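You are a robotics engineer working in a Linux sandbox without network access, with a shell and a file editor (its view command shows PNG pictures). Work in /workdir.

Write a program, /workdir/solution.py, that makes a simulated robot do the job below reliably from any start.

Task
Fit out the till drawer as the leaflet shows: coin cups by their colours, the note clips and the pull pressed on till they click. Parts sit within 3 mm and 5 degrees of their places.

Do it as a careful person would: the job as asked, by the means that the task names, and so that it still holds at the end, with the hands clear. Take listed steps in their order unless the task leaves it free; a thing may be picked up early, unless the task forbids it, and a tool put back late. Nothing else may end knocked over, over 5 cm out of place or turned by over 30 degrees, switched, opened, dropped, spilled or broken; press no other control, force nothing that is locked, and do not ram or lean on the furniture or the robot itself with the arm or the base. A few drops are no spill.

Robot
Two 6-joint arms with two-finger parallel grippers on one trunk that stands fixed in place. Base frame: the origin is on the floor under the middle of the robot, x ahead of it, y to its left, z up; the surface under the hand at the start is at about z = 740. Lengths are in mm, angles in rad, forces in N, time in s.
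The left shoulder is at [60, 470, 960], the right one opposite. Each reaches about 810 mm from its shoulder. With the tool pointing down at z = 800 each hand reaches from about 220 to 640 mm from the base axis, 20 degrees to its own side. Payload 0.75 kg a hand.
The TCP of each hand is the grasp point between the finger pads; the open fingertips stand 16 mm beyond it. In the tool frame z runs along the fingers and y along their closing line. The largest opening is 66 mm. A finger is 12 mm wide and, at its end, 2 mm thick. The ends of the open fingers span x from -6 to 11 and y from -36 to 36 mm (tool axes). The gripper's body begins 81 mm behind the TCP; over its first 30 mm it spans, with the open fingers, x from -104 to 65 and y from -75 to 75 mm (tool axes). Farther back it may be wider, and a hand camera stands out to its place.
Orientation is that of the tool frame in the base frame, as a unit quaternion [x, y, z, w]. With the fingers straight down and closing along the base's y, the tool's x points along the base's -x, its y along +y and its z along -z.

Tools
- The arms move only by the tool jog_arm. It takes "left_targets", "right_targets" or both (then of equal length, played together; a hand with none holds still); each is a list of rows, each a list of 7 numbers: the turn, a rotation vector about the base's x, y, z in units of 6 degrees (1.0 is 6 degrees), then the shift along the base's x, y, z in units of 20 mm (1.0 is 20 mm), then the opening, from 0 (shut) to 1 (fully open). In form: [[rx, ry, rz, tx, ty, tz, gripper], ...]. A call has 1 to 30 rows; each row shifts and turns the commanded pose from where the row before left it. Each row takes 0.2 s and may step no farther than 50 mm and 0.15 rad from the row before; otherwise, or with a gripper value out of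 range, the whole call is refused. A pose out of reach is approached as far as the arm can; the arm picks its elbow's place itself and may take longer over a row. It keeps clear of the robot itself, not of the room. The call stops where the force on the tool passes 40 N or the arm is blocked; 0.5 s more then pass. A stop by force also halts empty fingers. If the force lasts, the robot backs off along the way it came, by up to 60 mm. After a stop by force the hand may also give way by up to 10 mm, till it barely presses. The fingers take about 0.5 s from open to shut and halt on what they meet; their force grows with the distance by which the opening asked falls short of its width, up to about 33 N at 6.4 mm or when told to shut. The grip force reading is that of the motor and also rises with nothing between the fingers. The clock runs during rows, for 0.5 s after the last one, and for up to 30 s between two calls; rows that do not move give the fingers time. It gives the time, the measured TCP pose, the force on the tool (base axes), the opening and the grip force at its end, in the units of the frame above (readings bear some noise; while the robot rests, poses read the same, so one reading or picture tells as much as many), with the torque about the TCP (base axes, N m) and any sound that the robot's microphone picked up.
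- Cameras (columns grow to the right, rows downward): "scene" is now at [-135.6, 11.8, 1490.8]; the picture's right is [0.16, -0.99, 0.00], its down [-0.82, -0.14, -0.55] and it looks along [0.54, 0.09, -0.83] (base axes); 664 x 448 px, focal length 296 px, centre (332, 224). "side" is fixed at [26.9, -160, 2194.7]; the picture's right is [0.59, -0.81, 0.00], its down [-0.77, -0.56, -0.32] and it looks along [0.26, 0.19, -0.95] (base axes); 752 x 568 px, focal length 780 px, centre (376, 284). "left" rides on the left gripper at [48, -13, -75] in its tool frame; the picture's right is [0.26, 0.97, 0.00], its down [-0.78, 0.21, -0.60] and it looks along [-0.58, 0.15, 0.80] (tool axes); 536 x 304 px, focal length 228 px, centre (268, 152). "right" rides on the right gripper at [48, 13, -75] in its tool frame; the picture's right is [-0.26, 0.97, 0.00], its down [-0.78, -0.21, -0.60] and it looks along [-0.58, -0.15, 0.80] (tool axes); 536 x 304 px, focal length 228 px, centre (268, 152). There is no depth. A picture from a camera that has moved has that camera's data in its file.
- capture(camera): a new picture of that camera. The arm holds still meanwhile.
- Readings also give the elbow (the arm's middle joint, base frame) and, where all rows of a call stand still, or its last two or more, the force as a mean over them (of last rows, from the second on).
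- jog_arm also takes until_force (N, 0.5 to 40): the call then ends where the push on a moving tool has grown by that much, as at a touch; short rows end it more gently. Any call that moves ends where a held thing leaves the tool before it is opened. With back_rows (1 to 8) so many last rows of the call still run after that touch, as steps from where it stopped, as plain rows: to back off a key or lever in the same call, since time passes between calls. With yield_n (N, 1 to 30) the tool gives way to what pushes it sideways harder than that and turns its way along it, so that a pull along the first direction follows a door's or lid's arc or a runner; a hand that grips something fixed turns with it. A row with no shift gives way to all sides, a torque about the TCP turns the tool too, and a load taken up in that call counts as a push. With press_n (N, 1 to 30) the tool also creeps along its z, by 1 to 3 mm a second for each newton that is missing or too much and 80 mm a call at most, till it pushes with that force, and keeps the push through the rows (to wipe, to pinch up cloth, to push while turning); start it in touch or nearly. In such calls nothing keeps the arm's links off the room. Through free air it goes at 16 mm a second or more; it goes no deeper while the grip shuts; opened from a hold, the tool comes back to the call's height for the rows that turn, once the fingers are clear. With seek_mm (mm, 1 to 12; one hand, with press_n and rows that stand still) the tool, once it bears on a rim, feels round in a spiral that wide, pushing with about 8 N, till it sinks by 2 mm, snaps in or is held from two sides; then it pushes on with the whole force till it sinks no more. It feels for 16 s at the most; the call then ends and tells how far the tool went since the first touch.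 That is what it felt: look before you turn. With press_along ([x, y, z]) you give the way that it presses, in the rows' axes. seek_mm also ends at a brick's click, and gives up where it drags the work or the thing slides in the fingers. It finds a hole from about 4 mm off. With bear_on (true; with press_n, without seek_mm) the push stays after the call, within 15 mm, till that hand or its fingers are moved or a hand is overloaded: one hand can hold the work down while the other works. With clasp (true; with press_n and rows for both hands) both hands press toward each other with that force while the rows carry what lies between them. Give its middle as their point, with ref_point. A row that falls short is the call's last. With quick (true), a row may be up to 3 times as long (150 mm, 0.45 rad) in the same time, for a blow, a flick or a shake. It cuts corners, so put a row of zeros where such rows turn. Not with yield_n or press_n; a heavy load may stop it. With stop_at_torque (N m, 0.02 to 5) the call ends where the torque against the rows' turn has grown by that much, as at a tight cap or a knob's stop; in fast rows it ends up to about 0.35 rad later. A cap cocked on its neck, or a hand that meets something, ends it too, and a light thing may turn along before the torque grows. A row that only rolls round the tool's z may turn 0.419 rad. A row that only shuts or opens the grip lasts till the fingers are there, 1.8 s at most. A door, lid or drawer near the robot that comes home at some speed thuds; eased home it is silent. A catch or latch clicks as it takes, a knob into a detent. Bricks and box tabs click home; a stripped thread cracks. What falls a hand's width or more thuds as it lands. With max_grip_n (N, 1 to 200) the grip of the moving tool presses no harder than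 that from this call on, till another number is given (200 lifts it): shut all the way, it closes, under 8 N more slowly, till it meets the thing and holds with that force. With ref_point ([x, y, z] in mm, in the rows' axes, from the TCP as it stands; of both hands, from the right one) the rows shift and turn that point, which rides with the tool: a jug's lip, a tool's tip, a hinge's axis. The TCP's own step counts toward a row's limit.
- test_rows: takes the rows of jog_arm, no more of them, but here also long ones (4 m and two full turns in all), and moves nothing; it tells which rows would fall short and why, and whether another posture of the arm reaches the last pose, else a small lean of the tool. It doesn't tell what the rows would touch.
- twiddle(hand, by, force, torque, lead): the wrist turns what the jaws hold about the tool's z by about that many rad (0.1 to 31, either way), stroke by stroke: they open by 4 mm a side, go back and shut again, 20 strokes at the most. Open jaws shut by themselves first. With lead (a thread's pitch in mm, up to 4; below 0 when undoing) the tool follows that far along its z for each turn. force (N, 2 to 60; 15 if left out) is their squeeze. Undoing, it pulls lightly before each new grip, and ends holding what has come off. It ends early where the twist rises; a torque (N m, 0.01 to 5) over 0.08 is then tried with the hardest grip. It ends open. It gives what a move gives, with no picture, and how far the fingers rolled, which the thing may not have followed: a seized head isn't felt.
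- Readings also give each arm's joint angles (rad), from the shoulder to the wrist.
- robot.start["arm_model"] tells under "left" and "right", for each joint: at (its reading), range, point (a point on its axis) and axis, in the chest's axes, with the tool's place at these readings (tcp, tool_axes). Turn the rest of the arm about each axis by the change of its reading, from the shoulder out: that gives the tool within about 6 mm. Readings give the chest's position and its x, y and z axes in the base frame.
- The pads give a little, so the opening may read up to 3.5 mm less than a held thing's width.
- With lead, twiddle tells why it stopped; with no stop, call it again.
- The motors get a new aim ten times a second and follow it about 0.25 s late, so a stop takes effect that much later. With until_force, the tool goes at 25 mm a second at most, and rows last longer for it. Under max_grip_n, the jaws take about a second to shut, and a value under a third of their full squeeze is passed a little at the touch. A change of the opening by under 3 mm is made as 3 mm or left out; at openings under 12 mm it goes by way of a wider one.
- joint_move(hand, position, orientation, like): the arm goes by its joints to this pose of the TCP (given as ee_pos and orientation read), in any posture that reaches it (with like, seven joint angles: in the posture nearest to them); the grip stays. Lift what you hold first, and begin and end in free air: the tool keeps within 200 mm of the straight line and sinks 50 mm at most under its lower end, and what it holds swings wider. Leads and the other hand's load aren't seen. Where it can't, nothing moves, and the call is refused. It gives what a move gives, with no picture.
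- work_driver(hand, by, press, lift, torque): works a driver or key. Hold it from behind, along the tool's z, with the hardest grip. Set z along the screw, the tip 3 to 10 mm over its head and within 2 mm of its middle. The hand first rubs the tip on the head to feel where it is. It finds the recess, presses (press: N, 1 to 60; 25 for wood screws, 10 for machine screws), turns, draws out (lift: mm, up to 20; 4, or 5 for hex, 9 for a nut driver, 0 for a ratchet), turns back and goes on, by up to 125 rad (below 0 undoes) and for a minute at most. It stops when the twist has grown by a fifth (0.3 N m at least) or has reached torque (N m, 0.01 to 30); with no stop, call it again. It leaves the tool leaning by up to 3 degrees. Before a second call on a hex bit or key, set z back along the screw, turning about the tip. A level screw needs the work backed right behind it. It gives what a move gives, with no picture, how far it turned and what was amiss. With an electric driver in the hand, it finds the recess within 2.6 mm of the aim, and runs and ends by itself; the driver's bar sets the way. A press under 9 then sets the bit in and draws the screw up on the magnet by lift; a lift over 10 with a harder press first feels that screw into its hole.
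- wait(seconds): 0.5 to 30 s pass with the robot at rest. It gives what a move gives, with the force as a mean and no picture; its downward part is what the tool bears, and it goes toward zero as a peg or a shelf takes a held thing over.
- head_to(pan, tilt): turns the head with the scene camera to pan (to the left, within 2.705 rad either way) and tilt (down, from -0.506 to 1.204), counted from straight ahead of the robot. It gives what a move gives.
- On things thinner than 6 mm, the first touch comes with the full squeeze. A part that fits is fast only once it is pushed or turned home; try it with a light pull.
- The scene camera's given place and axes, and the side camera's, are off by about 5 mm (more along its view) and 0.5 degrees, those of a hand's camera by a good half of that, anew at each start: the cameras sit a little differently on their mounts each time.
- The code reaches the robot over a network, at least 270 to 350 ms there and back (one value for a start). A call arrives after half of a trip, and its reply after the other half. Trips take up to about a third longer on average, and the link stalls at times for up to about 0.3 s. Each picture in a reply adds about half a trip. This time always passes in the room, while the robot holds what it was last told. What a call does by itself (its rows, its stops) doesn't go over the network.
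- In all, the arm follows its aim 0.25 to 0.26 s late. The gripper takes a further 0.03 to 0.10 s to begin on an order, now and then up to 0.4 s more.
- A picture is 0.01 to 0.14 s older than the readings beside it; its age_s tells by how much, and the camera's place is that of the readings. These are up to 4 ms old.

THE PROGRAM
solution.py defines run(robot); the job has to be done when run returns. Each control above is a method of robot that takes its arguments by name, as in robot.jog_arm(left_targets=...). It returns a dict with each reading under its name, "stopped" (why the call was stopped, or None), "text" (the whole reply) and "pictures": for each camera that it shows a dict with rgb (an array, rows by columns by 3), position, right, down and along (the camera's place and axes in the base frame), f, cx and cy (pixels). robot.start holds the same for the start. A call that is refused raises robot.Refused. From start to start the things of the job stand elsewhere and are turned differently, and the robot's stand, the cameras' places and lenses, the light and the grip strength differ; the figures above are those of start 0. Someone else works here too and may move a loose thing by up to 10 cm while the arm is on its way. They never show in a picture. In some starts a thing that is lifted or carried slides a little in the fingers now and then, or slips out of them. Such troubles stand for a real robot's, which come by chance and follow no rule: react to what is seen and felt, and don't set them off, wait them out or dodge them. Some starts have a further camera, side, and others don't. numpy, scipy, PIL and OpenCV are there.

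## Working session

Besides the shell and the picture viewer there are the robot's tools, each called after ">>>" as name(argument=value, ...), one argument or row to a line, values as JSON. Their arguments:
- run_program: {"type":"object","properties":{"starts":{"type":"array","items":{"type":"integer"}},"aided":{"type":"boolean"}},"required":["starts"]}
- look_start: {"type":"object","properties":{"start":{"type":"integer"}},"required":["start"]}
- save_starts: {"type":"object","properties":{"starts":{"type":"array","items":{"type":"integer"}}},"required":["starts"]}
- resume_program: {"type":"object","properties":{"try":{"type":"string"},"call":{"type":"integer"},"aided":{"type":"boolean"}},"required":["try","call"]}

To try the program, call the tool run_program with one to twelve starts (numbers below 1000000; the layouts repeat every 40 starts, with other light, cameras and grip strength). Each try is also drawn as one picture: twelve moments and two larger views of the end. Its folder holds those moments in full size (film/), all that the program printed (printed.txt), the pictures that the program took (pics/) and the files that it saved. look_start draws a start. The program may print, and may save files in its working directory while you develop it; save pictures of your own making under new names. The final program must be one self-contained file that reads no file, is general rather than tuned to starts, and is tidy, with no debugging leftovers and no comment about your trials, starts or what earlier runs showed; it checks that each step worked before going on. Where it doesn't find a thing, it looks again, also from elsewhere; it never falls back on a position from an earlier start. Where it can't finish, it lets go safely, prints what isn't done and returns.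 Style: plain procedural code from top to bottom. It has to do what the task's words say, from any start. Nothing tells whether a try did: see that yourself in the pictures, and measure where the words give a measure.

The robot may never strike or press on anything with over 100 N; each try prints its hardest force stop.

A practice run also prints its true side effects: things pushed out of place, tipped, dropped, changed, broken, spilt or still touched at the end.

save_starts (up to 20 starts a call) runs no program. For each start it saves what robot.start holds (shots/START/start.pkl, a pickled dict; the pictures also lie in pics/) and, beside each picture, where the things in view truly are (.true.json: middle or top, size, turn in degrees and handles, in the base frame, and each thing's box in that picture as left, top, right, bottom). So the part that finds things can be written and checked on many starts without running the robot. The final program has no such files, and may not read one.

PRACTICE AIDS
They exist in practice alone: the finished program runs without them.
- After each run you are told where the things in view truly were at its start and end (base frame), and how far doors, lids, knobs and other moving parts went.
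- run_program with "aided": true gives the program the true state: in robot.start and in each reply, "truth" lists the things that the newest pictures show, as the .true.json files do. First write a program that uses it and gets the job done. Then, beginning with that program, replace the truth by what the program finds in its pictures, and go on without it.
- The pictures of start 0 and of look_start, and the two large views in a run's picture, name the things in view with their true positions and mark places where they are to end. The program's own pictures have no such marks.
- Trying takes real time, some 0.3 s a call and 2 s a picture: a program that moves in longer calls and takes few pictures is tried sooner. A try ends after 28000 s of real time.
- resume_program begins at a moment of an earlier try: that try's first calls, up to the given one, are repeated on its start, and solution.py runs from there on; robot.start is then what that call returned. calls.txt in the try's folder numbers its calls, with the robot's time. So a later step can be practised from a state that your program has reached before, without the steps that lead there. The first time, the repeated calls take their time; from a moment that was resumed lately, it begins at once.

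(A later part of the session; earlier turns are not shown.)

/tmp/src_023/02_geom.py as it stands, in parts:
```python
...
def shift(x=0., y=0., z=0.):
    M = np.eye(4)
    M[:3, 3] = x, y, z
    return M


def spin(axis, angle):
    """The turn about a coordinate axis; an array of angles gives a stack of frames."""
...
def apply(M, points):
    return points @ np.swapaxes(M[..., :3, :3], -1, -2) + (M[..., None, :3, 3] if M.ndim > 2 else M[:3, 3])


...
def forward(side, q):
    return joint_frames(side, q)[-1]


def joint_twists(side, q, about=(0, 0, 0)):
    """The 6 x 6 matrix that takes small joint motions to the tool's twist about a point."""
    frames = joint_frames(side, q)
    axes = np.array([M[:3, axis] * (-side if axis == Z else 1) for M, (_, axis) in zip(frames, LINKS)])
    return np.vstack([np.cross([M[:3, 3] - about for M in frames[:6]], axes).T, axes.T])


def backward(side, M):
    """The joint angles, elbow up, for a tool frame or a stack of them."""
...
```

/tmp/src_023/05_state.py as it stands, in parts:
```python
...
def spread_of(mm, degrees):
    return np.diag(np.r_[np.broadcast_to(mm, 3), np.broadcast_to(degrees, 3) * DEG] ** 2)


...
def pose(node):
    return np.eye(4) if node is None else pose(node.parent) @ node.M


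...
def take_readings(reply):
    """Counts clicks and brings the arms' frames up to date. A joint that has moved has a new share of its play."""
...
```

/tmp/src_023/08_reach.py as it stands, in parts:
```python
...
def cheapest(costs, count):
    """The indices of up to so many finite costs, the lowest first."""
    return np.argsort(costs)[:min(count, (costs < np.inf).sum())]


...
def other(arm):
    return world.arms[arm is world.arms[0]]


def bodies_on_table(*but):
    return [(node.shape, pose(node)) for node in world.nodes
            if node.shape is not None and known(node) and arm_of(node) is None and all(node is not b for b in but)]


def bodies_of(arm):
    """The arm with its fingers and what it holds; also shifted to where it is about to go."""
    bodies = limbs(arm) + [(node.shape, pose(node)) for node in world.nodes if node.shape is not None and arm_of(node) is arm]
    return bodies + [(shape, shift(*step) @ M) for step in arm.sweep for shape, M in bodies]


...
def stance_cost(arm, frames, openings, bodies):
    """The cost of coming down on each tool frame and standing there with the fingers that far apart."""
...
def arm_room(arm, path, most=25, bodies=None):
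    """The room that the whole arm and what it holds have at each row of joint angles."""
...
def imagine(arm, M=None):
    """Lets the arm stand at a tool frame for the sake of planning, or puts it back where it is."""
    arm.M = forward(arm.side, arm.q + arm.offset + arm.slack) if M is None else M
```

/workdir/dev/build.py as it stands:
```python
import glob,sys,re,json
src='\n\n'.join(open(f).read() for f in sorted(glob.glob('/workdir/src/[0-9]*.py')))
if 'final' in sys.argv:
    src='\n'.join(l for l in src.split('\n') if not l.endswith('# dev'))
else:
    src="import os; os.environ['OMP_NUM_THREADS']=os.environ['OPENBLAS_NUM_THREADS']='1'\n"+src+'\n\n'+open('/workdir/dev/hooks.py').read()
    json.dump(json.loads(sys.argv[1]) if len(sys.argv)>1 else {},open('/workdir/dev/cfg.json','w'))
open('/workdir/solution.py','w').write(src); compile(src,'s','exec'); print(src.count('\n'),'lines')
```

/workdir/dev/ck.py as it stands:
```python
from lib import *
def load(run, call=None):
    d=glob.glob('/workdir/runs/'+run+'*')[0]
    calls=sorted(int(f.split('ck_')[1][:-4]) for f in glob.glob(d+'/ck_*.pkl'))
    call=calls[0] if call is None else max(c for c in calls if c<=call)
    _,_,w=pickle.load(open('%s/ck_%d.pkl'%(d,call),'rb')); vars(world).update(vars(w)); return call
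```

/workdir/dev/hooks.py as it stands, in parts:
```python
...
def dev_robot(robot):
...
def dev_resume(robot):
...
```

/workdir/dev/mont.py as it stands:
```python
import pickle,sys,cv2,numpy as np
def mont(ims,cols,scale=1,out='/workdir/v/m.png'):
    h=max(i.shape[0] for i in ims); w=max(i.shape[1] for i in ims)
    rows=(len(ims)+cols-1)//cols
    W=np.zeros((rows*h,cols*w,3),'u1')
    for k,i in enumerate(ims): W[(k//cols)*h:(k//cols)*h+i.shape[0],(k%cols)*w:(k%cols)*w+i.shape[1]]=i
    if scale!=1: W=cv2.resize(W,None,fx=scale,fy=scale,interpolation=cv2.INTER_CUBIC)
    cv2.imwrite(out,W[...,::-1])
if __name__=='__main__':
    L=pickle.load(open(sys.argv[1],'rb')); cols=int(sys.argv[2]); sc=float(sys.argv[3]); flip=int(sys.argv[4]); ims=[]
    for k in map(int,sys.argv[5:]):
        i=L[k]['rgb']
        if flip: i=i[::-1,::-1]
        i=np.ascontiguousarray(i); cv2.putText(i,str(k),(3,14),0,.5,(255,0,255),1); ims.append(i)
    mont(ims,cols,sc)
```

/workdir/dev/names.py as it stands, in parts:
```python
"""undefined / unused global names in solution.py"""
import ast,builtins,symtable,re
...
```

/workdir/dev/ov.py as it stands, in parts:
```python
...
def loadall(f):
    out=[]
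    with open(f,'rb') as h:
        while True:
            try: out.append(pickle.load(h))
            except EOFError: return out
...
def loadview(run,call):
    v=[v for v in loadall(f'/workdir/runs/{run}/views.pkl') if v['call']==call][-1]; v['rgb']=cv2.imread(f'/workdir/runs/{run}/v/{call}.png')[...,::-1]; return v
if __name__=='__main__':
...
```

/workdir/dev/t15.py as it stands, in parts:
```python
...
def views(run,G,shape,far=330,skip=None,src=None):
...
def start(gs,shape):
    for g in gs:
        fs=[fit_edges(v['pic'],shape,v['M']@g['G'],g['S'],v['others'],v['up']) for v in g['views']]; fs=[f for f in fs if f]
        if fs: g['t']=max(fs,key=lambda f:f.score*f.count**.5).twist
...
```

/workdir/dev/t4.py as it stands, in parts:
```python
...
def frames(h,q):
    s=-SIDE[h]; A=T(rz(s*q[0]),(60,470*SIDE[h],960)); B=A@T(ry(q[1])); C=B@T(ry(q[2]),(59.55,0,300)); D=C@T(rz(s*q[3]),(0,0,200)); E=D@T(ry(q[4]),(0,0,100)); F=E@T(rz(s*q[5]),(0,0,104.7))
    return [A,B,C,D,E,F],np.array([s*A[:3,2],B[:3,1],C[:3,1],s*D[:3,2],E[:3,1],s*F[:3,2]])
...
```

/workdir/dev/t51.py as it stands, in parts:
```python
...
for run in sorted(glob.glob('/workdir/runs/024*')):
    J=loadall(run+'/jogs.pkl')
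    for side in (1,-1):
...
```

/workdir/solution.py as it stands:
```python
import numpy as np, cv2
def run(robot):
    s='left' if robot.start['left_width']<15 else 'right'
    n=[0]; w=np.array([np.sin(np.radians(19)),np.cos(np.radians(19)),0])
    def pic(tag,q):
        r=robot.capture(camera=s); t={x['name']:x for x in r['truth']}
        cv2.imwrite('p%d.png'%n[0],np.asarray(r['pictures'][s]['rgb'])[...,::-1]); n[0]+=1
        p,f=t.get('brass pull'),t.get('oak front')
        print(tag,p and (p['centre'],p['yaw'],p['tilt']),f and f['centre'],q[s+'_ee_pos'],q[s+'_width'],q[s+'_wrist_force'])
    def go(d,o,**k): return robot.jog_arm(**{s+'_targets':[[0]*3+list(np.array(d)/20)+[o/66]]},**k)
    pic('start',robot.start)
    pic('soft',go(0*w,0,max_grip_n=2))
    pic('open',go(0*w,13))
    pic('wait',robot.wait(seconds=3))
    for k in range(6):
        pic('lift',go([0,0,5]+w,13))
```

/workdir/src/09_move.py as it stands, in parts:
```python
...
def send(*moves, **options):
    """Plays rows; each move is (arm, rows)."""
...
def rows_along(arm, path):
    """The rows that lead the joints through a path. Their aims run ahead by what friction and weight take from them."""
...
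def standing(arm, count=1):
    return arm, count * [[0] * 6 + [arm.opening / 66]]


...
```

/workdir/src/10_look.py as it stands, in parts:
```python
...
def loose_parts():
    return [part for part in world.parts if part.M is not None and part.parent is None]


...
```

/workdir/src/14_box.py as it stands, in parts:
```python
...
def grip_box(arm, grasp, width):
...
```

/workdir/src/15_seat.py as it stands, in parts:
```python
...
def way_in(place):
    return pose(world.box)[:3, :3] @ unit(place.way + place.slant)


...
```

>>> resume_program(
  try="024_start96",
  call=340,
  aided=true,
)

```text
start 96: the program ran to its end; ended at 713 s after 19 calls; force stops 0; side effects: none; picture: runs/028_start96/film.png
truly, at the start (base frame, mm): till drawer box middle [483.0, -106.0, 767.0], turned -6.0 degrees; long divider middle [393.0, -364.0, 757.0], turned -6.0 degrees; long divider middle [387.0, -402.0, 757.0], turned -6.0 degrees; short divider middle [385.0, -440.0, 757.0], turned -6.0 degrees; short divider middle [381.0, -478.0, 757.0], turned -6.0 degrees; short divider middle [376.0, -515.0, 757.0], turned -6.0 degrees; oak front middle [396.0, -265.0, 763.0], turned 178.0 degrees; coin cup middle [450.0, 267.0, 760.0], turned -99.0 degrees; coin cup middle [462.0, 351.0, 760.0], turned 80.0 degrees; coin cup middle [437.0, 64.0, 760.0], turned -95.0 degrees; coin cup middle [307.0, 173.0, 760.0], turned -115.0 degrees; coin cup middle [368.0, 392.0, 760.0], turned 162.0 degrees; coin cup middle [342.0, 245.0, 760.0], turned -103.0 degrees; coin cup middle [309.0, 108.0, 760.0], turned 79.0 degrees; coin cup middle [519.0, 53.0, 760.0], turned 80.0 degrees; brass pull middle [288.0, -61.0, 748.0], turned -81.0 degrees
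truly, at the end (base frame, mm): till drawer box middle [417.0, -20.0, 767.0], turned -19.0 degrees; long divider middle [409.0, -43.0, 761.0], turned -19.0 degrees; long divider middle [391.0, -96.0, 761.0], turned 161.0 degrees; short divider middle [386.0, -440.0, 757.0], turned -6.0 degrees; short divider middle [381.0, -478.0, 757.0], turned -6.0 degrees; short divider middle [376.0, -515.0, 757.0], turned -6.0 degrees; oak front middle [384.0, -119.0, 771.0], turned -19.0 degrees; coin cup middle [450.0, 267.0, 760.0], turned -99.0 degrees; coin cup middle [462.0, 351.0, 760.0], turned 80.0 degrees; coin cup middle [435.0, 176.0, 760.0], turned 4.0 degrees; coin cup middle [307.0, 173.0, 760.0], turned -115.0 degrees; coin cup middle [368.0, 392.0, 760.0], turned 162.0 degrees; coin cup middle [342.0, 245.0, 760.0], turned -103.0 degrees; coin cup middle [284.0, 303.0, 760.0], turned 151.0 degrees; coin cup middle [532.0, 293.0, 760.0], turned 155.0 degrees; brass pull middle [380.0, -140.0, 750.0], turned 161.0 degrees
start ([379.0, -136.0, 771.0], 161.0, 91) [383.0, -123.0, 771.0] [370.1, -144.0, 787.5] 9.2 [-4.1, -5.6, 2.9]
soft ([379.0, -136.0, 771.0], 161.0, 90) [383.0, -123.0, 771.0] [370.2, -143.6, 787.6] 9.9 [-5.0, -7.3, 3.4]
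open ([380.0, -140.0, 750.0], 161.0, 97) [384.0, -119.0, 771.0] [370.5, -140.9, 787.6] 13.0 [-4.1, -4.7, 1.7]
wait ([380.0, -140.0, 750.0], 161.0, 97) [384.0, -119.0, 771.0] [370.5, -140.9, 787.6] 13.0 [-3.3, -4.5, 1.9]
lift ([380.0, -140.0, 750.0], 161.0, 97) [384.0, -119.0, 771.0] [369.8, -141.7, 788.5] 13.0 [-1.0, -2.9, 0.1]
lift ([380.0, -140.0, 750.0], 161.0, 97) [384.0, -119.0, 771.0] [369.8, -141.4, 790.8] 13.0 [-1.7, -1.8, -1.9]
lift ([380.0, -140.0, 750.0], 161.0, 97) [384.0, -119.0, 771.0] [370.1, -140.1, 793.1] 13.0 [-0.1, -0.6, -2.3]
lift ([380.0, -140.0, 750.0], 161.0, 97) [384.0, -119.0, 771.0] [369.4, -140.0, 795.2] 13.0 [-0.1, -0.3, -3.4]
lift ([380.0, -140.0, 750.0], 161.0, 97) [384.0, -119.0, 771.0] [370.1, -139.0, 800.9] 13.0 [-0.3, -1.0, -4.7]
lift ([380.0, -140.0, 750.0], 161.0, 97) [384.0, -119.0, 771.0] [370.0, -138.0, 805.9] 13.0 [0.3, -1.0, -3.4]
```

```bash
cd /workdir/dev; python3 - <<'E'
import cv2,glob
from mont import mont
f=[glob.glob('/workdir/runs/028_start96/**/p%d.png'%k,recursive=True)[0] for k in (1,2)]
mont([cv2.resize(cv2.imread(x),None,fx=2,fy=2,interpolation=cv2.INTER_CUBIC) for x in f],2,.7)
E
```

```text
(no output)
```

View /workdir/v/m.png

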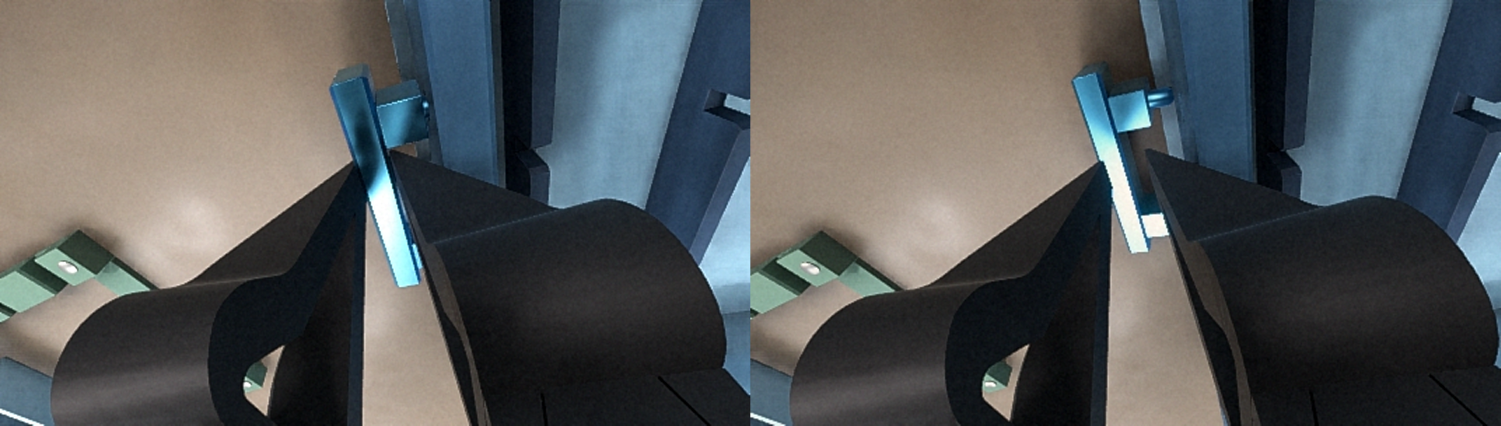

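```bash
cd /workdir/dev; cat > t52.py <<'E'
"""two hands at the pull: feasibility"""
from ck import *
load('023_start82',955)
place=world.places[18]; kind=place.kind; g=kind.grasps
for f in world.fixtures: f.M=None
for p in loose_parts(): p.M=None
leans=np.arange(-60,61,15)*DEG
def hold(x,l,t): return shift(x,FRONT_SLOT-23,FLOOR+27.5)@spin(Y,np.pi+l)@spin(Z,t)@shift(*-PAD)
def pin(x,l,t): return shift(x,FRONT_SLOT-12,FLOOR+26)@spin(Y,np.pi+l)@spin(Z,t)@shift(*-PAD)
H=[(x,l,t) for x in(-7,0,7) for l in leans for t in (0,np.pi)]
P=[(x,l,t) for x in(-24,-16,16,24) for l in leans for t in (0,np.pi)]
Hf=np.array([hold(*h) for h in H]); Pf=np.array([pin(*p) for p in P])
for yaw in (-90,-20,0,90,170):
  for pos in [(330,0),(400,0),(470,0),(380,-100),(380,100)]:
    world.box.M=shift(*pos,TABLE)@spin(Z,yaw*DEG)@shift(0,117,0); B=pose(world.box); bodies=bodies_on_table(); out=[]
    for arm in world.arms:
        o=other(arm); ch=stance_cost(arm,B@shift(y=-2.5)@Hf,11,bodies); cp=stance_cost(o,B@Pf,48,bodies)
        tot=ch[:,None]+cp+np.abs([p[0] for p in P])/8; best=None
        for k in cheapest(tot.ravel(),2500):
            i,j=divmod(k,len(P))
            if (H[i][1]-P[j][1])*np.sign(H[i][0]-P[j][0])<.5: continue
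            imagine(arm,B@Hf[i]); o.opening=50; o.width=50
            for f,s in zip(arm.fingers,(-1,1)): f.M[Y,3]=5*s
            r=arm_room(o,backward(o.side,(B@Pf[j])[None]),10,bodies_of(arm))[0]
            if r>3: best=(round(tot[i,j],1),H[i][0],round(H[i][1]/DEG),int(H[i][2]),P[j][0],round(P[j][1]/DEG),int(P[j][2]),round(r,1)); break
        imagine(arm); out.append(best and ' '.join(map(str,best)))
    print(yaw,pos,out,flush=True)
E
time python3 t52.py
```

```text
-90 (330, 0) [None, None]
-90 (400, 0) [None, None]
-90 (470, 0) [None, None]
-90 (380, -100) [None, None]
-90 (380, 100) [None, None]
-20 (330, 0) [None, None]
-20 (400, 0) [None, None]
-20 (470, 0) [None, None]
-20 (380, -100) [None, None]
-20 (380, 100) [None, None]
0 (330, 0) [None, None]
0 (400, 0) [None, None]
0 (470, 0) [None, None]
0 (380, -100) [None, None]
0 (380, 100) [None, None]
90 (330, 0) [None, None]
90 (400, 0) [None, None]
90 (470, 0) [None, None]
90 (380, -100) [None, None]
90 (380, 100) [None, None]
170 (330, 0) [None, None]
170 (400, 0) [None, None]
170 (470, 0) [None, None]
170 (380, -100) [None, None]
170 (380, 100) [None, None]
real	0m2.870s
user	0m2.730s
sys	0m0.124s
```

```bash
cd /workdir/dev; sed -i 's/        tot=ch\[:,None\]/        if yaw==-90 and pos[0]==400: print((ch<99).sum(),(cp<99).sum(),hand_room(arm,B@shift(y=-2.5)@Hf,11,bodies)[18:36],hand_room(o,B@Pf,48,bodies)[:18],arm.sweep,arm.held)\n        tot=ch[:,None]/' t52.py; python3 t52.py | head -8
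```

```text
-90 (330, 0) [None, None]
12 20 [ -7.65  -9.74  -3.66  -9.75  -0.94  -1.84   1.58   0.7    1.87   1.84   0.51   1.63  -1.62  -0.89  -9.46  -9.12  -9.62 -10.53] [-11.56  -8.49 -11.48  -7.07   1.29   0.23   3.04   2.38   4.18   4.34   3.8    4.27   0.99   2.59  -8.6   -0.71  -8.99  -3.73] () None
12 19 [-10.29  -9.74  -9.89  -9.75  -0.94  -1.84   1.33   0.66   1.87   1.84   1.17   1.5   -1.62  -0.89  -9.46  -3.59  -9.62  -8.45] [-3.91 -8.49 -0.95 -7.02  1.32  0.23  3.04  2.38  4.34  4.34  3.8   4.34  0.99  2.38 -8.6  -3.29 -8.99 -6.41] () None
-90 (400, 0) [None, None]
-90 (470, 0) [None, None]
-90 (380, -100) [None, None]
-90 (380, 100) [None, None]
-20 (330, 0) [None, None]Traceback (most recent call last):
  File "/workdir/dev/t52.py", line 28, in <module>
    print(yaw,pos,out,flush=True)
    ~~~~~^^^^^^^^^^^^^^^^^^^^^^^^
BrokenPipeError: [Errno 32] Broken pipe
Exception ignored on flushing sys.stdout:
BrokenPipeError: [Errno 32] Broken pipe
```

```bash
cd /workdir; python3 - <<'E'
s=open('solution.py').read()
s=s[:s.index("    pic('soft'")]+"""    pic('back',go(-2*w,0))
    pic('soft',go(0*w,0,max_grip_n=1))
    for k in range(9):
        pic('lift',go([0,0,3]+.3*w,0))
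    pic('wait',robot.wait(seconds=10))
"""
open('solution.py','w').write(s)
E
```

```text
(no output)
```

>>> resume_program(
  try="024_start96",
  call=340,
  aided=true,
)

```text
start 96: the program ran to its end; ended at 725 s after 25 calls; force stops 0; side effects: none; picture: runs/029_start96/film.png
truly, at the start (base frame, mm): till drawer box middle [483.0, -106.0, 767.0], turned -6.0 degrees; long divider middle [393.0, -364.0, 757.0], turned -6.0 degrees; long divider middle [387.0, -402.0, 757.0], turned -6.0 degrees; short divider middle [385.0, -440.0, 757.0], turned -6.0 degrees; short divider middle [381.0, -478.0, 757.0], turned -6.0 degrees; short divider middle [376.0, -515.0, 757.0], turned -6.0 degrees; oak front middle [396.0, -265.0, 763.0], turned 178.0 degrees; coin cup middle [450.0, 267.0, 760.0], turned -99.0 degrees; coin cup middle [462.0, 351.0, 760.0], turned 80.0 degrees; coin cup middle [437.0, 64.0, 760.0], turned -95.0 degrees; coin cup middle [307.0, 173.0, 760.0], turned -115.0 degrees; coin cup middle [368.0, 392.0, 760.0], turned 162.0 degrees; coin cup middle [342.0, 245.0, 760.0], turned -103.0 degrees; coin cup middle [309.0, 108.0, 760.0], turned 79.0 degrees; coin cup middle [519.0, 53.0, 760.0], turned 80.0 degrees; brass pull middle [288.0, -61.0, 748.0], turned -81.0 degrees
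truly, at the end (base frame, mm): till drawer box middle [416.0, -23.0, 767.0], turned -19.0 degrees; long divider middle [408.0, -47.0, 761.0], turned -19.0 degrees; long divider middle [390.0, -100.0, 761.0], turned 161.0 degrees; short divider middle [386.0, -440.0, 757.0], turned -6.0 degrees; short divider middle [381.0, -478.0, 757.0], turned -6.0 degrees; short divider middle [376.0, -515.0, 757.0], turned -6.0 degrees; oak front middle [382.0, -122.0, 771.0], turned -19.0 degrees; coin cup middle [450.0, 267.0, 760.0], turned -99.0 degrees; coin cup middle [462.0, 351.0, 760.0], turned 80.0 degrees; coin cup middle [435.0, 176.0, 760.0], turned 4.0 degrees; coin cup middle [307.0, 173.0, 760.0], turned -115.0 degrees; coin cup middle [368.0, 392.0, 760.0], turned 162.0 degrees; coin cup middle [342.0, 245.0, 760.0], turned -103.0 degrees; coin cup middle [284.0, 303.0, 760.0], turned 151.0 degrees; coin cup middle [532.0, 293.0, 760.0], turned 155.0 degrees; brass pull middle [374.0, -153.0, 748.0], turned 161.0 degrees
start ([379.0, -136.0, 771.0], 161.0, 91) [383.0, -123.0, 771.0] [370.1, -144.0, 787.5] 9.2 [-4.1, -5.6, 2.9]
back ([379.0, -136.0, 771.0], 161.0, 91) [383.0, -123.0, 771.0] [370.1, -144.0, 787.5] 9.0 [-1.2, -2.1, 1.8]
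soft ([379.0, -136.0, 771.0], 161.0, 90) [383.0, -123.0, 771.0] [370.1, -143.9, 787.5] 9.9 [-1.7, -3.1, 0.6]
lift ([378.0, -137.0, 771.0], 161.0, 90) [383.0, -123.0, 771.0] [369.6, -144.4, 787.6] 9.9 [-2.5, -3.8, -0.1]
lift ([378.0, -137.0, 771.0], 161.0, 90) [383.0, -123.0, 771.0] [369.6, -144.3, 788.2] 9.9 [-2.0, -3.8, -0.5]
lift ([378.0, -137.0, 772.0], 161.0, 89) [383.0, -123.0, 771.0] [369.2, -144.5, 789.0] 9.9 [-1.9, -2.3, 0.1]
lift ([377.0, -138.0, 773.0], 161.0, 89) [382.0, -123.0, 772.0] [369.1, -144.7, 790.0] 9.9 [0.2, -1.2, -0.2]
lift ([376.0, -138.0, 773.0], 161.0, 88) [382.0, -123.0, 772.0] [368.0, -145.5, 790.2] 9.9 [1.1, -0.8, -0.4]
lift ([376.0, -139.0, 773.0], 161.0, 86) [382.0, -123.0, 772.0] [367.7, -145.6, 791.6] 10.1 [1.7, -0.3, -0.2]
lift ([376.0, -139.0, 775.0], 161.0, 83) [382.0, -123.0, 773.0] [368.0, -145.3, 794.9] 10.1 [1.4, 0.9, -0.3]
lift ([376.0, -139.0, 777.0], 161.0, 82) [382.0, -123.0, 774.0] [367.9, -145.7, 797.1] 10.3 [0.4, -0.9, -1.1]
lift ([374.0, -153.0, 748.0], 161.0, 90) [382.0, -122.0, 771.0] [369.2, -142.0, 804.7] 0.0 [-0.7, -0.5, 0.1]
wait ([374.0, -153.0, 748.0], 161.0, 90) [382.0, -122.0, 771.0] [369.2, -142.0, 804.7] 0.0 [0.4, -0.8, 0.1]
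```

```bash
cd /workdir/dev; cat exp.py; cat > mkck.py <<'E'
"""mkck.py RUN call : a checkpoint for the moment at which the pull is held in its holes"""
from ov import *
import ck, lib
run=glob.glob('/workdir/runs/'+sys.argv[1]+'*')[0]; call=int(sys.argv[2]); ck.load(sys.argv[1],call); world=lib.world
b=dict([v for v in loadall(run+'/views.pkl') if v['call']>call][0]['bodies']); J=loadall(run+'/jogs.pkl')
for arm in world.arms:
    j=[j for j in J if j['call']<=call and j['side']==arm.side][-1]
    for k in('aim','want','q','way','sag','synced'): setattr(arm,k,j[k])
    arm.offset=backward(arm.side,b[arm.name])-arm.q; arm.slack=np.zeros(6); imagine(arm); arm.parked=False; arm.opening=arm.width=66.
    if j['held']:
        p=[p for p in world.parts if p.name=='pull'][0]; put(p,arm,b['pull'],spread_of(.3,.3)); arm.held=p; p.width=9.; arm.opening=0; arm.width=9.2
world.box.M=b['box']
pickle.dump((call,0.,world),open(run+'/ck_%d.pkl'%call,'wb'))
E
python3 mkck.py 024_start96 340
cat > e30.py <<'E'
def tell(tag):
    r=world.robot.capture(camera='scene'); t={x['name']:x for x in r['truth']}; B=pose(world.box)[:3,:3]
    p,f=t.get('brass pull'),t.get('oak front')
    if not hasattr(DEV,'f0'): DEV.f0=np.array(f['centre'])
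    print(tag,'clicks',world.clicks-DEV.c0,'pull',p and (((np.array(p['centre'])-f['centre'])@B).round(0),p['yaw'],p['tilt']),'front',((f['centre']-DEV.f0)@B).round(0),f['yaw'])
def run(robot):
    robot=dev_robot(robot); dev_resume(robot); DEV.begun=robot.start['time_s']; take_readings(robot.start); DEV.c0=world.clicks
    arm=[a for a in world.arms if a.held][0]; helper=other(arm); place=world.places[18]; way=way_in(place); B=pose(world.box)[:3,:3]
    grasps=world.box.kind.grasps; frames=pose(world.box)@grasps.frames
    costs=stance_cost(helper,frames,grasps.widths+14,bodies_on_table()+bodies_of(arm))+(apply(grasps.frames,PAD[None])[:,0,X]/12)**2
    tell('start'); print(costs.min(),frames[costs.argmin()][:3,2])
    grip_box(helper,grasps.frames[costs.argmin()],grasps.widths[costs.argmin()]); tell('gripped')
    M0={a.name:a.M for a in world.arms}; log=[]; K=np.array(CFG['K'])*1000.
    def rec():
        r=world.robot.wait(seconds=1); take_readings(r)
        log.append([(a.side,a.aim,a.q,np.r_[r[a.name+'_wrist_force'],r[a.name+'_wrist_torque']]) for a in world.arms])
        print('   ',*[x for a in (arm,helper) for x in ((np.array(r[a.name+'_wrist_force'])@B).round(0),((apply(a.M,PAD)-apply(M0[a.name],PAD))@B).round(0),(gap(M0[a.name],a.M)[3:]@B/DEG).round(1),'|')])
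    rec()
    for df in CFG['df']:
        moves=[]
        for a,s in((arm,1),(helper,-1)):
            rows=[]
            for k in range(4):
                a.sag=a.sag+s*df/4*way@joint_twists(a.side,a.q+a.offset,apply(a.M,PAD))[:3]/K
                rows+=rows_along(a,(a.want+a.offset+a.slack)[None])
            moves.append((a,rows))
        send(*moves); rec(); tell(df)
    pickle.dump(log,open('log.pkl','wb'))
E
cd ..; python3 dev/exp.py dev/e30.py '{"resume":["024_start96",340],"K":[200,200,200,200,200,200],"df":[6,6,6,6,6,-15,-15]}'
```

```text
"""exp.py FILE: builds solution.py = src + hooks + FILE (which redefines run)"""
import sys,os
os.system("python3 /workdir/dev/build.py '%s'"%(sys.argv[2] if len(sys.argv)>2 else '{}'))
open('/workdir/solution.py','a').write('\n'+open(sys.argv[1]).read())
2330 lines
```

>>> resume_program(
  try="024_start96",
  call=340,
  aided=true,
)

```text
start 96: the program ran to its end; ended at 735 s after 29 calls; force stops 0; side effects: till box is still touched; till pull is still touched; picture: runs/030_start96/film.png
truly, at the start (base frame, mm): till drawer box middle [483.0, -106.0, 767.0], turned -6.0 degrees; long divider middle [393.0, -364.0, 757.0], turned -6.0 degrees; long divider middle [387.0, -402.0, 757.0], turned -6.0 degrees; short divider middle [385.0, -440.0, 757.0], turned -6.0 degrees; short divider middle [381.0, -478.0, 757.0], turned -6.0 degrees; short divider middle [376.0, -515.0, 757.0], turned -6.0 degrees; oak front middle [396.0, -265.0, 763.0], turned 178.0 degrees; coin cup middle [450.0, 267.0, 760.0], turned -99.0 degrees; coin cup middle [462.0, 351.0, 760.0], turned 80.0 degrees; coin cup middle [437.0, 64.0, 760.0], turned -95.0 degrees; coin cup middle [307.0,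 173.0, 760.0], turned -115.0 degrees; coin cup middle [368.0, 392.0, 760.0], turned 162.0 degrees; coin cup middle [342.0, 245.0, 760.0], turned -103.0 degrees; coin cup middle [309.0, 108.0, 760.0], turned 79.0 degrees; coin cup middle [519.0, 53.0, 760.0], turned 80.0 degrees; brass pull middle [288.0, -61.0, 748.0], turned -81.0 degrees
truly, at the end (base frame, mm): till drawer box middle [423.0, -17.0, 767.0], turned -18.0 degrees; long divider middle [415.0, -41.0, 761.0], turned -19.0 degrees; long divider middle [397.0, -94.0, 761.0], turned 162.0 degrees; short divider middle [386.0, -440.0, 757.0], turned -6.0 degrees; short divider middle [381.0, -478.0, 757.0], turned -6.0 degrees; short divider middle [376.0, -515.0, 757.0], turned -6.0 degrees; oak front middle [390.0, -117.0, 773.0], turned -19.0 degrees; coin cup middle [450.0, 267.0, 760.0], turned -99.0 degrees; coin cup middle [462.0, 351.0, 760.0], turned 80.0 degrees; coin cup middle [435.0, 176.0, 760.0], turned 4.0 degrees; coin cup middle [307.0, 173.0, 760.0], turned -115.0 degrees; coin cup middle [368.0, 392.0, 760.0], turned 162.0 degrees; coin cup middle [342.0, 245.0, 760.0], turned -103.0 degrees; coin cup middle [284.0, 303.0, 760.0], turned 151.0 degrees; coin cup middle [532.0, 293.0, 760.0], turned 155.0 degrees; brass pull middle [385.0, -131.0, 773.0], turned 161.0 degrees
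start clicks 0 pull (array([  0., -14.,   0.]), 161.0, 91) front [0. 0. 0.] -19.0
0.10622890003755019 [ 0.  0. -1.]
gripped clicks 0 pull (array([  0., -14.,   0.]), 161.0, 91) front [0. 0. 0.] -19.0
    [-2. -5.  2.] [0. 0. 0.] [0. 0. 0.] | [-0. -1.  4.] [0. 0. 0.] [0. 0. 0.] |
    [-2. -7.  1.] [0. 0. 0.] [-0.3  0.1 -0.1] | [-3.  3.  5.] [ 0.  0. -0.] [0. 0. 0.] |
6 clicks 0 pull (array([  0., -14.,   0.]), 161.0, 90) front [0. 0. 0.] -19.0
    [ -4. -13.  -1.] [0. 1. 1.] [-0.3 -0.  -0.1] | [6. 1. 6.] [ 0.  1. -0.] [ 0.1 -0.  -0. ] |
6 clicks 0 pull (array([ -0., -15.,   0.]), 161.0, 90) front [ 1.  1. -0.] -18.0
    [ -1. -15.   0.] [2. 4. 2.] [ 0.1 -0.2 -0.2] | [-1.  7.  2.] [ 1.  3. -0.] [0.2 0.  0.2] |
6 clicks 0 pull (array([  0., -14.,   1.]), 161.0, 90) front [2. 4. 1.] -18.0
    [ -4. -20.  -1.] [3. 4. 3.] [ 0.2 -0.3 -0.2] | [-5. 14.  3.] [ 2.  4. -0.] [ 0.3 -0.1  0.2] |
6 clicks 0 pull (array([  0., -14.,   0.]), 161.0, 89) front [3. 4. 2.] -18.0
    [ -2. -19.   0.] [5. 9. 5.] [ 0.8 -0.8  0.1] | [ 2. 13. -0.] [ 4.  8. -0.] [ 0.5 -0.4  0.3] |
6 clicks 0 pull (array([  0., -14.,   0.]), 161.0, 89) front [5. 8. 4.] -18.0
    [ 1. -8.  0.] [5. 9. 5.] [ 0.9 -0.8  0. ] | [0. 8. 3.] [ 5.  8. -0.] [ 0.4 -0.5  0.3] |
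-15 clicks 0 pull (array([ -1., -14.,   1.]), 161.0, 89) front [6. 8. 3.] -18.0
    [3. 2. 1.] [4. 7. 3.] [ 0.9 -0.7 -0. ] | [ 5. -0.  7.] [ 5.  8. -0.] [ 0.3 -0.4  0.3] |
-15 clicks 0 pull (array([ -0., -15.,   0.]), 161.0, 90) front [5. 8. 2.] -19.0
```

```bash
cd /workdir/dev; cat > t53.py <<'E'
from lib import *
for f in sorted(glob.glob('/workdir/runs/'+sys.argv[1]+'*/log.pkl')):
  L=pickle.load(open(f,'rb'))
  for a in (0,1):
    D=[];T=[]
    for l in L:
        side,aim,q,F=l[a]; M=forward(side,q); T.append((F*[.001,.001,.001,1,1,1])@joint_twists(side,q,M[:3,3])); D.append(aim-q)
    D=np.array(D);T=np.array(T); D-=D.mean(0); T-=T.mean(0); K=-(D*T).sum(0)/(D*D).sum(0)
    print(side,K.round(0),(np.std(T+K*D,0)/np.std(T,0)).round(2),np.ptp(T,axis=0))
E
python3 t53.py 030; cd ..; python3 dev/exp.py dev/e30.py '{"resume":["024_start96",340],"K":[120,120,120,120,120,120],"df":[12,5,5,5,5,-16,-16]}'
```

```text
1 [ 87. 320. 225.  67. 114.  50.] [0.11 0.56 0.64 0.1  0.66 0.38] [7.24 5.42 5.66 2.52 2.97 0.36]
-1 [ 92. 148. 211.  52. 108.  14.] [0.42 0.48 0.2  0.34 0.32 0.8 ] [2.84 4.8  9.19 0.94 4.68 0.15]
2330 lines
```

>>> resume_program(
  try="024_start96",
  call=340,
  aided=true,
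)

```text
start 96: the program crashed; ended at 725 s after 21 calls; force stops 0; side effects: till box is still touched; till pull is still touched; picture: runs/031_start96/film.png
truly, at the start (base frame, mm): till drawer box middle [483.0, -106.0, 767.0], turned -6.0 degrees; long divider middle [393.0, -364.0, 757.0], turned -6.0 degrees; long divider middle [387.0, -402.0, 757.0], turned -6.0 degrees; short divider middle [385.0, -440.0, 757.0], turned -6.0 degrees; short divider middle [381.0, -478.0, 757.0], turned -6.0 degrees; short divider middle [376.0, -515.0, 757.0], turned -6.0 degrees; oak front middle [396.0, -265.0, 763.0], turned 178.0 degrees; coin cup middle [450.0, 267.0, 760.0], turned -99.0 degrees; coin cup middle [462.0, 351.0, 760.0], turned 80.0 degrees; coin cup middle [437.0, 64.0, 760.0], turned -95.0 degrees; coin cup middle [307.0, 173.0, 760.0], turned -115.0 degrees; coin cup middle [368.0, 392.0, 760.0], turned 162.0 degrees; coin cup middle [342.0, 245.0, 760.0], turned -103.0 degrees; coin cup middle [309.0, 108.0, 760.0], turned 79.0 degrees; coin cup middle [519.0, 53.0, 760.0], turned 80.0 degrees; brass pull middle [288.0, -61.0, 748.0], turned -81.0 degrees
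truly, at the end (base frame, mm): till drawer box middle [427.0, -13.0, 767.0], turned -18.0 degrees; long divider middle [419.0, -36.0, 761.0], turned -18.0 degrees; long divider middle [402.0, -90.0, 761.0], turned 162.0 degrees; short divider middle [386.0, -440.0, 757.0], turned -6.0 degrees; short divider middle [381.0, -478.0, 757.0], turned -6.0 degrees; short divider middle [376.0, -515.0, 757.0], turned -6.0 degrees; oak front middle [395.0, -112.0, 780.0], turned -18.0 degrees; coin cup middle [450.0, 267.0, 760.0], turned -99.0 degrees; coin cup middle [462.0, 351.0, 760.0], turned 80.0 degrees; coin cup middle [435.0, 176.0, 760.0], turned 4.0 degrees; coin cup middle [307.0, 173.0, 760.0], turned -115.0 degrees; coin cup middle [368.0, 392.0, 760.0], turned 162.0 degrees; coin cup middle [342.0, 245.0, 760.0], turned -103.0 degrees; coin cup middle [284.0, 303.0, 760.0], turned 151.0 degrees; coin cup middle [532.0, 293.0, 760.0], turned 155.0 degrees; brass pull middle [391.0, -125.0, 780.0], turned 162.0 degrees
start clicks 0 pull (array([  0., -14.,   0.]), 161.0, 91) front [0. 0. 0.] -19.0
0.10622890003755019 [ 0.  0. -1.]
gripped clicks 0 pull (array([  0., -14.,   0.]), 161.0, 91) front [0. 0. 0.] -19.0
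    [-1. -6.  2.] [0. 0. 0.] [0. 0. 0.] | [ 0. -1.  5.] [0. 0. 0.] [0. 0. 0.] |
    [ -2. -15.   1.] [3. 5. 3.] [ 0.3 -0.4  0. ] | [4. 7. 3.] [ 2.  5. -0.] [ 0.2 -0.2  0.3] |
12 clicks 0 pull (array([  1., -15.,   1.]), 161.0, 89) front [3. 5. 2.] -18.0
    [ -3. -19.  -0.] [4. 7. 5.] [ 0.6 -0.6 -0. ] | [-2. 13. -1.] [ 4.  6. -0.] [ 0.3 -0.2  0.2] |
5 clicks 0 pull (array([  0., -14.,   1.]), 161.0, 89) front [4. 7. 3.] -18.0
    [ -2. -22.   1.] [ 6. 11.  7.] [ 1.2 -0.9 -0. ] | [-2. 19. -1.] [ 5.  9. -0.] [ 0.4 -0.3  0.5] |
5 clicks 1 pull (array([ -0., -13.,   0.]), 162.0, 89) front [6. 9. 6.] -18.0
    [ -3. -29.   0.] [ 8. 14.  9.] [ 1.6 -1.1  0.1] | [-2. 22. -2.] [ 7. 12. -0.] [ 0.5 -0.3  0.6] |
5 clicks 1 pull (array([ -0., -13.,   0.]), 162.0, 88) front [ 8. 12.  8.] -18.0
Traceback (most recent call last):
  File "solution.py", line 2358, in run
    send(*moves); rec(); tell(df)
    ~~~~^^^^^^^^
  File "solution.py", line 939, in send
    raise Trouble(reply['stopped'])
<run_path>.Trouble: stopped in row 4 (left hand): the arm was blocked; the commanded pose is now the measured one
```

```bash
cd /workdir/dev; grep -h "reply" ../runs/02[0-4]*/trace.txt | cut -d' ' -f3- | sed 's/[0-9.]\+/N/g' | cut -c1-200 | sort | uniq -c | sort -rn | head -20
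python3 - <<'E'
s=open('e30.py').read()
s=s.replace("    pickle.dump(log","""        print('      lag',[round(norm(gap(forward(a.side,a.q),forward(a.side,a.aim))[:3])) for a in (arm,helper)])
    for f in CFG.get('clasp',[]):
        mid=(world.arms[0].M[:3,3]-world.arms[1].M[:3,3])/2
        send(standing(arm,6),standing(helper,6),press_n=f,clasp=True,ref_point=mid.tolist()); print(DEV.last['stopped'],DEV.last['text'][:200].replace('\\n',' ')); rec(); tell('clasp %d'%f)
    pickle.dump(log""")
s=s.replace("s*df/4*way@","df/4*(s*way-[0,0,.15])@")
open('e30.py','w').write(s)
E
cd ..; python3 dev/exp.py dev/e30.py '{"resume":["024_start96",340],"K":[90,200,200,55,108,30],"df":[12,6],"clasp":[22,26,30,2]}'
```

```text
    245   reply jog_arm None {'stops so far': 'N, the hardest at N N'}
     48   reply jog_arm None {'left hand out of reach, approached as far as the arm can': 'row N (row N: joint N at its end (N is at the shoulder); short by N mm and N rad)'}
     16   reply jog_arm None {'heard': 'snap'}
     12   reply jog_arm None {'left hand out of reach, approached as far as the arm can': 'row N (row N: joint N, N at its end (N is at the shoulder); short by N mm and N rad)'}
      8   reply joint_move None {'stops so far': 'N, the hardest at N N'}
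      8   reply jog_arm None {'left hand out of reach, approached as far as the arm can': "row N (row N: the arm can't take that pose from this posture; short by N mm and N rad)"}
      7   reply jog_arm None {'left hand out of reach, approached as far as the arm can': 'row N (row N: the arm is stretched; short by N mm and N rad)'}
      5   reply jog_arm stopped in row N (left hand): the force on the tool passed its limit at N N (the readings are from after the stop); the commanded pose is now the measured one {'stops so far': 'N, the 
      4   reply jog_arm stopped in row N (right hand): the held thing left the tool; the commanded pose is now the measured one {'stopped in row N (right hand)': 'the held thing left the tool; the commanded p
      3   reply jog_arm None {'the right tool went since the first touch': [-N, -N, -N]}
      3   reply jog_arm None {'left hand out of reach, approached as far as the arm can': 'row N (row N: joint N, N, N at its end (N is at the shoulder); short by N mm and N rad)'}
      3   reply jog_arm None {'left hand out of reach, approached as far as the arm can': "row N (row N: the arm would meet the robot's body; short by N mm and N rad)"}
      3   reply jog_arm None {'heard': 'snap', 'stops so far': 'N, the hardest at N N'}
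      2   reply jog_arm None {'the left tool went since the first touch': [-N, -N, -N]}
      2   reply jog_arm None {'heard': 'thud'}
      1   reply jog_arm stopped in row N (right hand): the force on the tool passed its limit at N N (the readings are from after the stop); the commanded pose is now the measured one {'stops so far': 'N, the
      1   reply jog_arm stopped in row N (right hand): the force on the tool passed its limit at N N (the readings are from after the stop); the commanded pose is now the measured one {'heard': 'snap', 'stops
      1   reply jog_arm stopped in row N (right hand): it sank and bears again, or is held from two sides; the commanded pose is now the measured one {'the right tool went since the first touch': [N, N, -N], 
      1   reply jog_arm stopped in row N (right hand): it sank and bears again, or is held from two sides; the commanded pose is now the measured one {'the right tool went since the first touch': [-N, N, -N],
      1   reply jog_arm stopped in row N (right hand): it sank and bears again, or is held from two sides; the commanded pose is now the measured one {'the right tool went since the first touch': [-N, -N, -N]
2330 lines
```

>>> resume_program(
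  try="024_start96",
  call=340,
  aided=true,
)

```text
start 96: the program ran to its end; ended at 732 s after 26 calls; force stops 1, the hardest at 40 N; side effects: till box is still touched; till pull is still touched; picture: runs/032_start96/film.png
truly, at the start (base frame, mm): till drawer box middle [483.0, -106.0, 767.0], turned -6.0 degrees; long divider middle [393.0, -364.0, 757.0], turned -6.0 degrees; long divider middle [387.0, -402.0, 757.0], turned -6.0 degrees; short divider middle [385.0, -440.0, 757.0], turned -6.0 degrees; short divider middle [381.0, -478.0, 757.0], turned -6.0 degrees; short divider middle [376.0, -515.0, 757.0], turned -6.0 degrees; oak front middle [396.0, -265.0, 763.0], turned 178.0 degrees; coin cup middle [450.0, 267.0, 760.0], turned -99.0 degrees; coin cup middle [462.0, 351.0, 760.0], turned 80.0 degrees; coin cup middle [437.0, 64.0, 760.0], turned -95.0 degrees; coin cup middle [307.0, 173.0, 760.0], turned -115.0 degrees; coin cup middle [368.0, 392.0, 760.0], turned 162.0 degrees; coin cup middle [342.0, 245.0, 760.0], turned -103.0 degrees; coin cup middle [309.0, 108.0, 760.0], turned 79.0 degrees; coin cup middle [519.0, 53.0, 760.0], turned 80.0 degrees; brass pull middle [288.0, -61.0, 748.0], turned -81.0 degrees
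truly, at the end (base frame, mm): till drawer box middle [434.0, -12.0, 767.0], turned -19.0 degrees; long divider middle [426.0, -36.0, 761.0], turned -19.0 degrees; long divider middle [408.0, -89.0, 761.0], turned 161.0 degrees; short divider middle [386.0, -440.0, 757.0], turned -6.0 degrees; short divider middle [381.0, -478.0, 757.0], turned -6.0 degrees; short divider middle [376.0, -515.0, 757.0], turned -6.0 degrees; oak front middle [401.0, -112.0, 771.0], turned -19.0 degrees; coin cup middle [450.0, 267.0, 760.0], turned -99.0 degrees; coin cup middle [462.0, 351.0, 760.0], turned 80.0 degrees; coin cup middle [435.0, 176.0, 760.0], turned 4.0 degrees; coin cup middle [307.0, 173.0, 760.0], turned -115.0 degrees; coin cup middle [368.0, 392.0, 760.0], turned 162.0 degrees; coin cup middle [342.0, 245.0, 760.0], turned -103.0 degrees; coin cup middle [284.0, 303.0, 760.0], turned 151.0 degrees; coin cup middle [532.0, 293.0, 760.0], turned 155.0 degrees; brass pull middle [397.0, -125.0, 771.0], turned 160.0 degrees
start clicks 0 pull (array([  0., -14.,   0.]), 161.0, 91) front [0. 0. 0.] -19.0
0.10622890003755019 [ 0.  0. -1.]
gripped clicks 0 pull (array([  0., -14.,   0.]), 161.0, 91) front [0. 0. 0.] -19.0
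    [-3. -6.  2.] [0. 0. 0.] [0. 0. 0.] | [-5.  2.  4.] [0. 0. 0.] [0. 0. 0.] |
    [ -2. -18.   3.] [-0.  0.  0.] [-0.2  0.1 -0.3] | [ 0. 11.  8.] [ 0. -0. -0.] [-0. -0.  0.] |
12 clicks 0 pull (array([  1., -15.,   0.]), 161.0, 90) front [-0.  1. -0.] -19.0
      lag [31, 43]
    [ -5. -24.   2.] [-0.  2.  0.] [-0.1  0.2 -0.3] | [ 4. 14.  6.] [ 0. -0. -1.] [-0. -0.  0.] |
6 clicks 1 pull (array([  0., -14.,   0.]), 161.0, 90) front [-0.  1. -0.] -19.0
      lag [40, 65]
None time_s: 716.9 left_ee_pos: [454.2, 79.2, 785.7] left_orientation: [0.148, 0.989, 0.016, 0.014] left_wrist_force: [-0.1, 23.1, 5.3] left_mean force: [0.11, 24.43, 5.66] left_wrist_torque: [0.05, -0.07,
    [ -6. -37.  10.] [1. 3. 0.] [-1.1  0.4 -0.6] | [-7. 23.  5.] [ 1.  1. -1.] [0.3 0.7 0.4] |
clasp 22 clicks 1 pull (array([ -0., -13.,   0.]), 161.0, 90) front [ 1.  1. -0.] -18.0
stopped in row 4 (right hand): the force on the tool passed its limit at 40 N (the readings are from after the stop); the commanded pose is now the measured one time_s: 720.8 left_ee_pos: [455.1, 80.2, 786.2] left_orientation: [0.148, 0.989, 0.017, 0.013] left_wrist_force: [1.3, 0.7, -0.4] left_mean force: [-1.7, 27.57, 6.51] left_wrist_torque: [-0.05, -0.09,
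    [2. 2. 3.] [2. 4. 0.] [-1.4  0.3 -0.6] | [ 1. -0.  3.] [ 2.  2. -0.] [0.5 0.8 0.5] |
clasp 26 clicks 1 pull (array([ -1., -13.,   0.]), 161.0, 90) front [ 2.  3. -0.] -18.0
None time_s: 725.4 left_ee_pos: [473.6, 87.9, 784.7] left_orientation: [0.124, 0.991, 0.039, 0.014] left_wrist_force: [-7.5, 24.6, 4.0] left_mean force: [-5.58, 16.39, 2.69] left_wrist_torque: [-0.31, -0.0
    [ -6. -27.  13.] [14. 17.  0.] [-4.1  0.6 -1.3] | [-15.  21.   3.] [17. 16. -2.] [2.8 1.3 3.2] |
clasp 30 clicks 1 pull (array([  0., -14.,   0.]), 161.0, 88) front [14. 16. -0.] -19.0
None time_s: 729.8 left_ee_pos: [473.4, 87.9, 785.0] left_orientation: [0.128, 0.991, 0.035, 0.018] left_wrist_force: [-3.2, 17.4, 2.8] left_mean force: [4.66, 9.4, 4.98] left_wrist_torque: [-0.22, -0.19, 
    [ -2. -15.   4.] [14. 16. -0.] [-2.7  0.1 -1.5] | [-8. 14.  2.] [16. 16. -2.] [2.5 0.6 2.6] |
clasp 2 clicks 1 pull (array([  0., -14.,   0.]), 160.0, 90) front [14. 16. -0.] -19.0
```

```bash
cd /workdir/dev; awk '$1>=194 && $1<=262' ../runs/024_start82/trace.txt | grep -v " fit \|truth .* \(long\|oak\|till\)" | cut -c1-210 | head -50;  python3 ov.py 024_start82 2 0.7 259 260 2>&1 | tail -3
```

```text
194 370 RESULT front True False [-0.11  0.01 -0.05] [-0.   0.2  0.6]
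194 370 STEP 18 pull cpu 19 real 296
194 370 pick cost 2.27 ['pull', 'left'] [np.int64(66), 13]
204 387 closed left pull 10.0 9.2
205 389 direct [2.36  inf]
205 389 change 17.53 8.03
209 396 doubt 2.38
212 405 doubt 0.98
214 412 doubt 0.84
219 421 aim [-6.06 -8.65 -5.82] [ 1.65 -8.11 16.71]
222 424 aim [  6.46 -16.86 -10.51] [  6.96 -15.93  -8.33]
224 428 aim [  3.61 -14.66  -6.49] [  3.78 -14.19  -5.58]
226 431 aim [  1.36 -13.12  -3.61] [  1.49 -12.87  -2.88]
228 434 aim [  2.04 -12.27  -2.36] [  2.08 -12.1   -2.15]
230 437 aim [ -0.02 -11.93  -2.47] [  0.05 -11.67  -2.15]
232 440 aim [  0.93 -11.64  -1.22] [  1.02 -11.39  -0.79]
232 440     truth before brass pull [-4.3 -2.4  0.9] -171.0 88
235 455 pressed 0.61 [-4.3, 10.5, 9.7]
237 455 height [-2.14 -7.56  3.33] [-2.02 -7.24  3.48]
237 455     truth pressed brass pull [-4.2 -2.   0.3] -171.0 88
241 459 doubt 1.09
243 462 doubt 0.84
245 465 doubt 1.59
250 471 aim [ -0.3  -11.29   1.55] [  0.1  -10.41   2.7 ]
253 474 aim [  0.3  -10.49  -0.92] [  0.42 -10.21  -0.71]
255 478 aim [  0.03 -10.73  -0.66] [  0.16 -10.46  -0.39]
255 478     truth before brass pull [-4.7 -2.2  0.3] -171.0 88
258 493 pressed 2.87 [-3.5, 8.4, 2.5]
260 493 height [  0.28 -10.14  -1.35] [ 0.65 -9.73  0.16]
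260 493     truth pressed brass pull [-4.6 -2.2  0.2] -171.0 88
```

View /workdir/v/m.png

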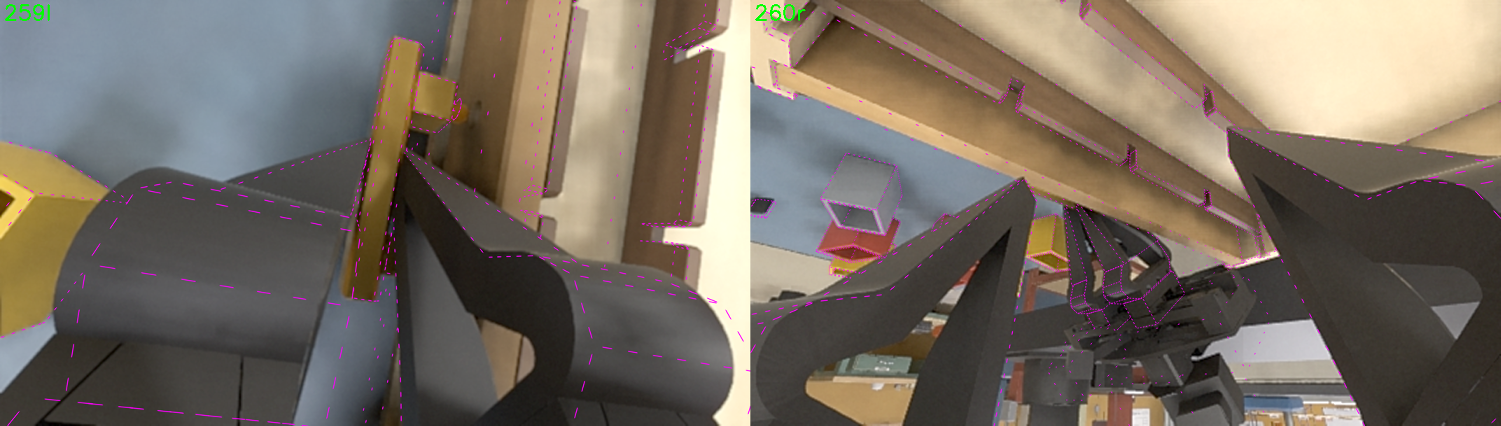

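```bash
cd /workdir/dev; python3 - <<'E'
s=open('e30.py').read()
s=s.replace("        send(*moves); rec()","        tot+=df; send(*moves,**(dict(press_n=max(tot-CFG['less'],1),clasp=True) if CFG.get('mode')==1 else dict(yield_n=30) if CFG.get('mode')==2 else {})); print(DEV.last['stopped'],DEV.t); rec()").replace("    rec()\n    for df","    rec(); tot=0\n    for df")
open('e30.py','w').write(s)
E
cd ..; python3 dev/exp.py dev/e30.py '{"resume":["024_start96",340],"K":[90,200,200,55,108,30],"df":[12,6,4,4,4,-30],"mode":1,"less":3}'
```

```text
2330 lines
```

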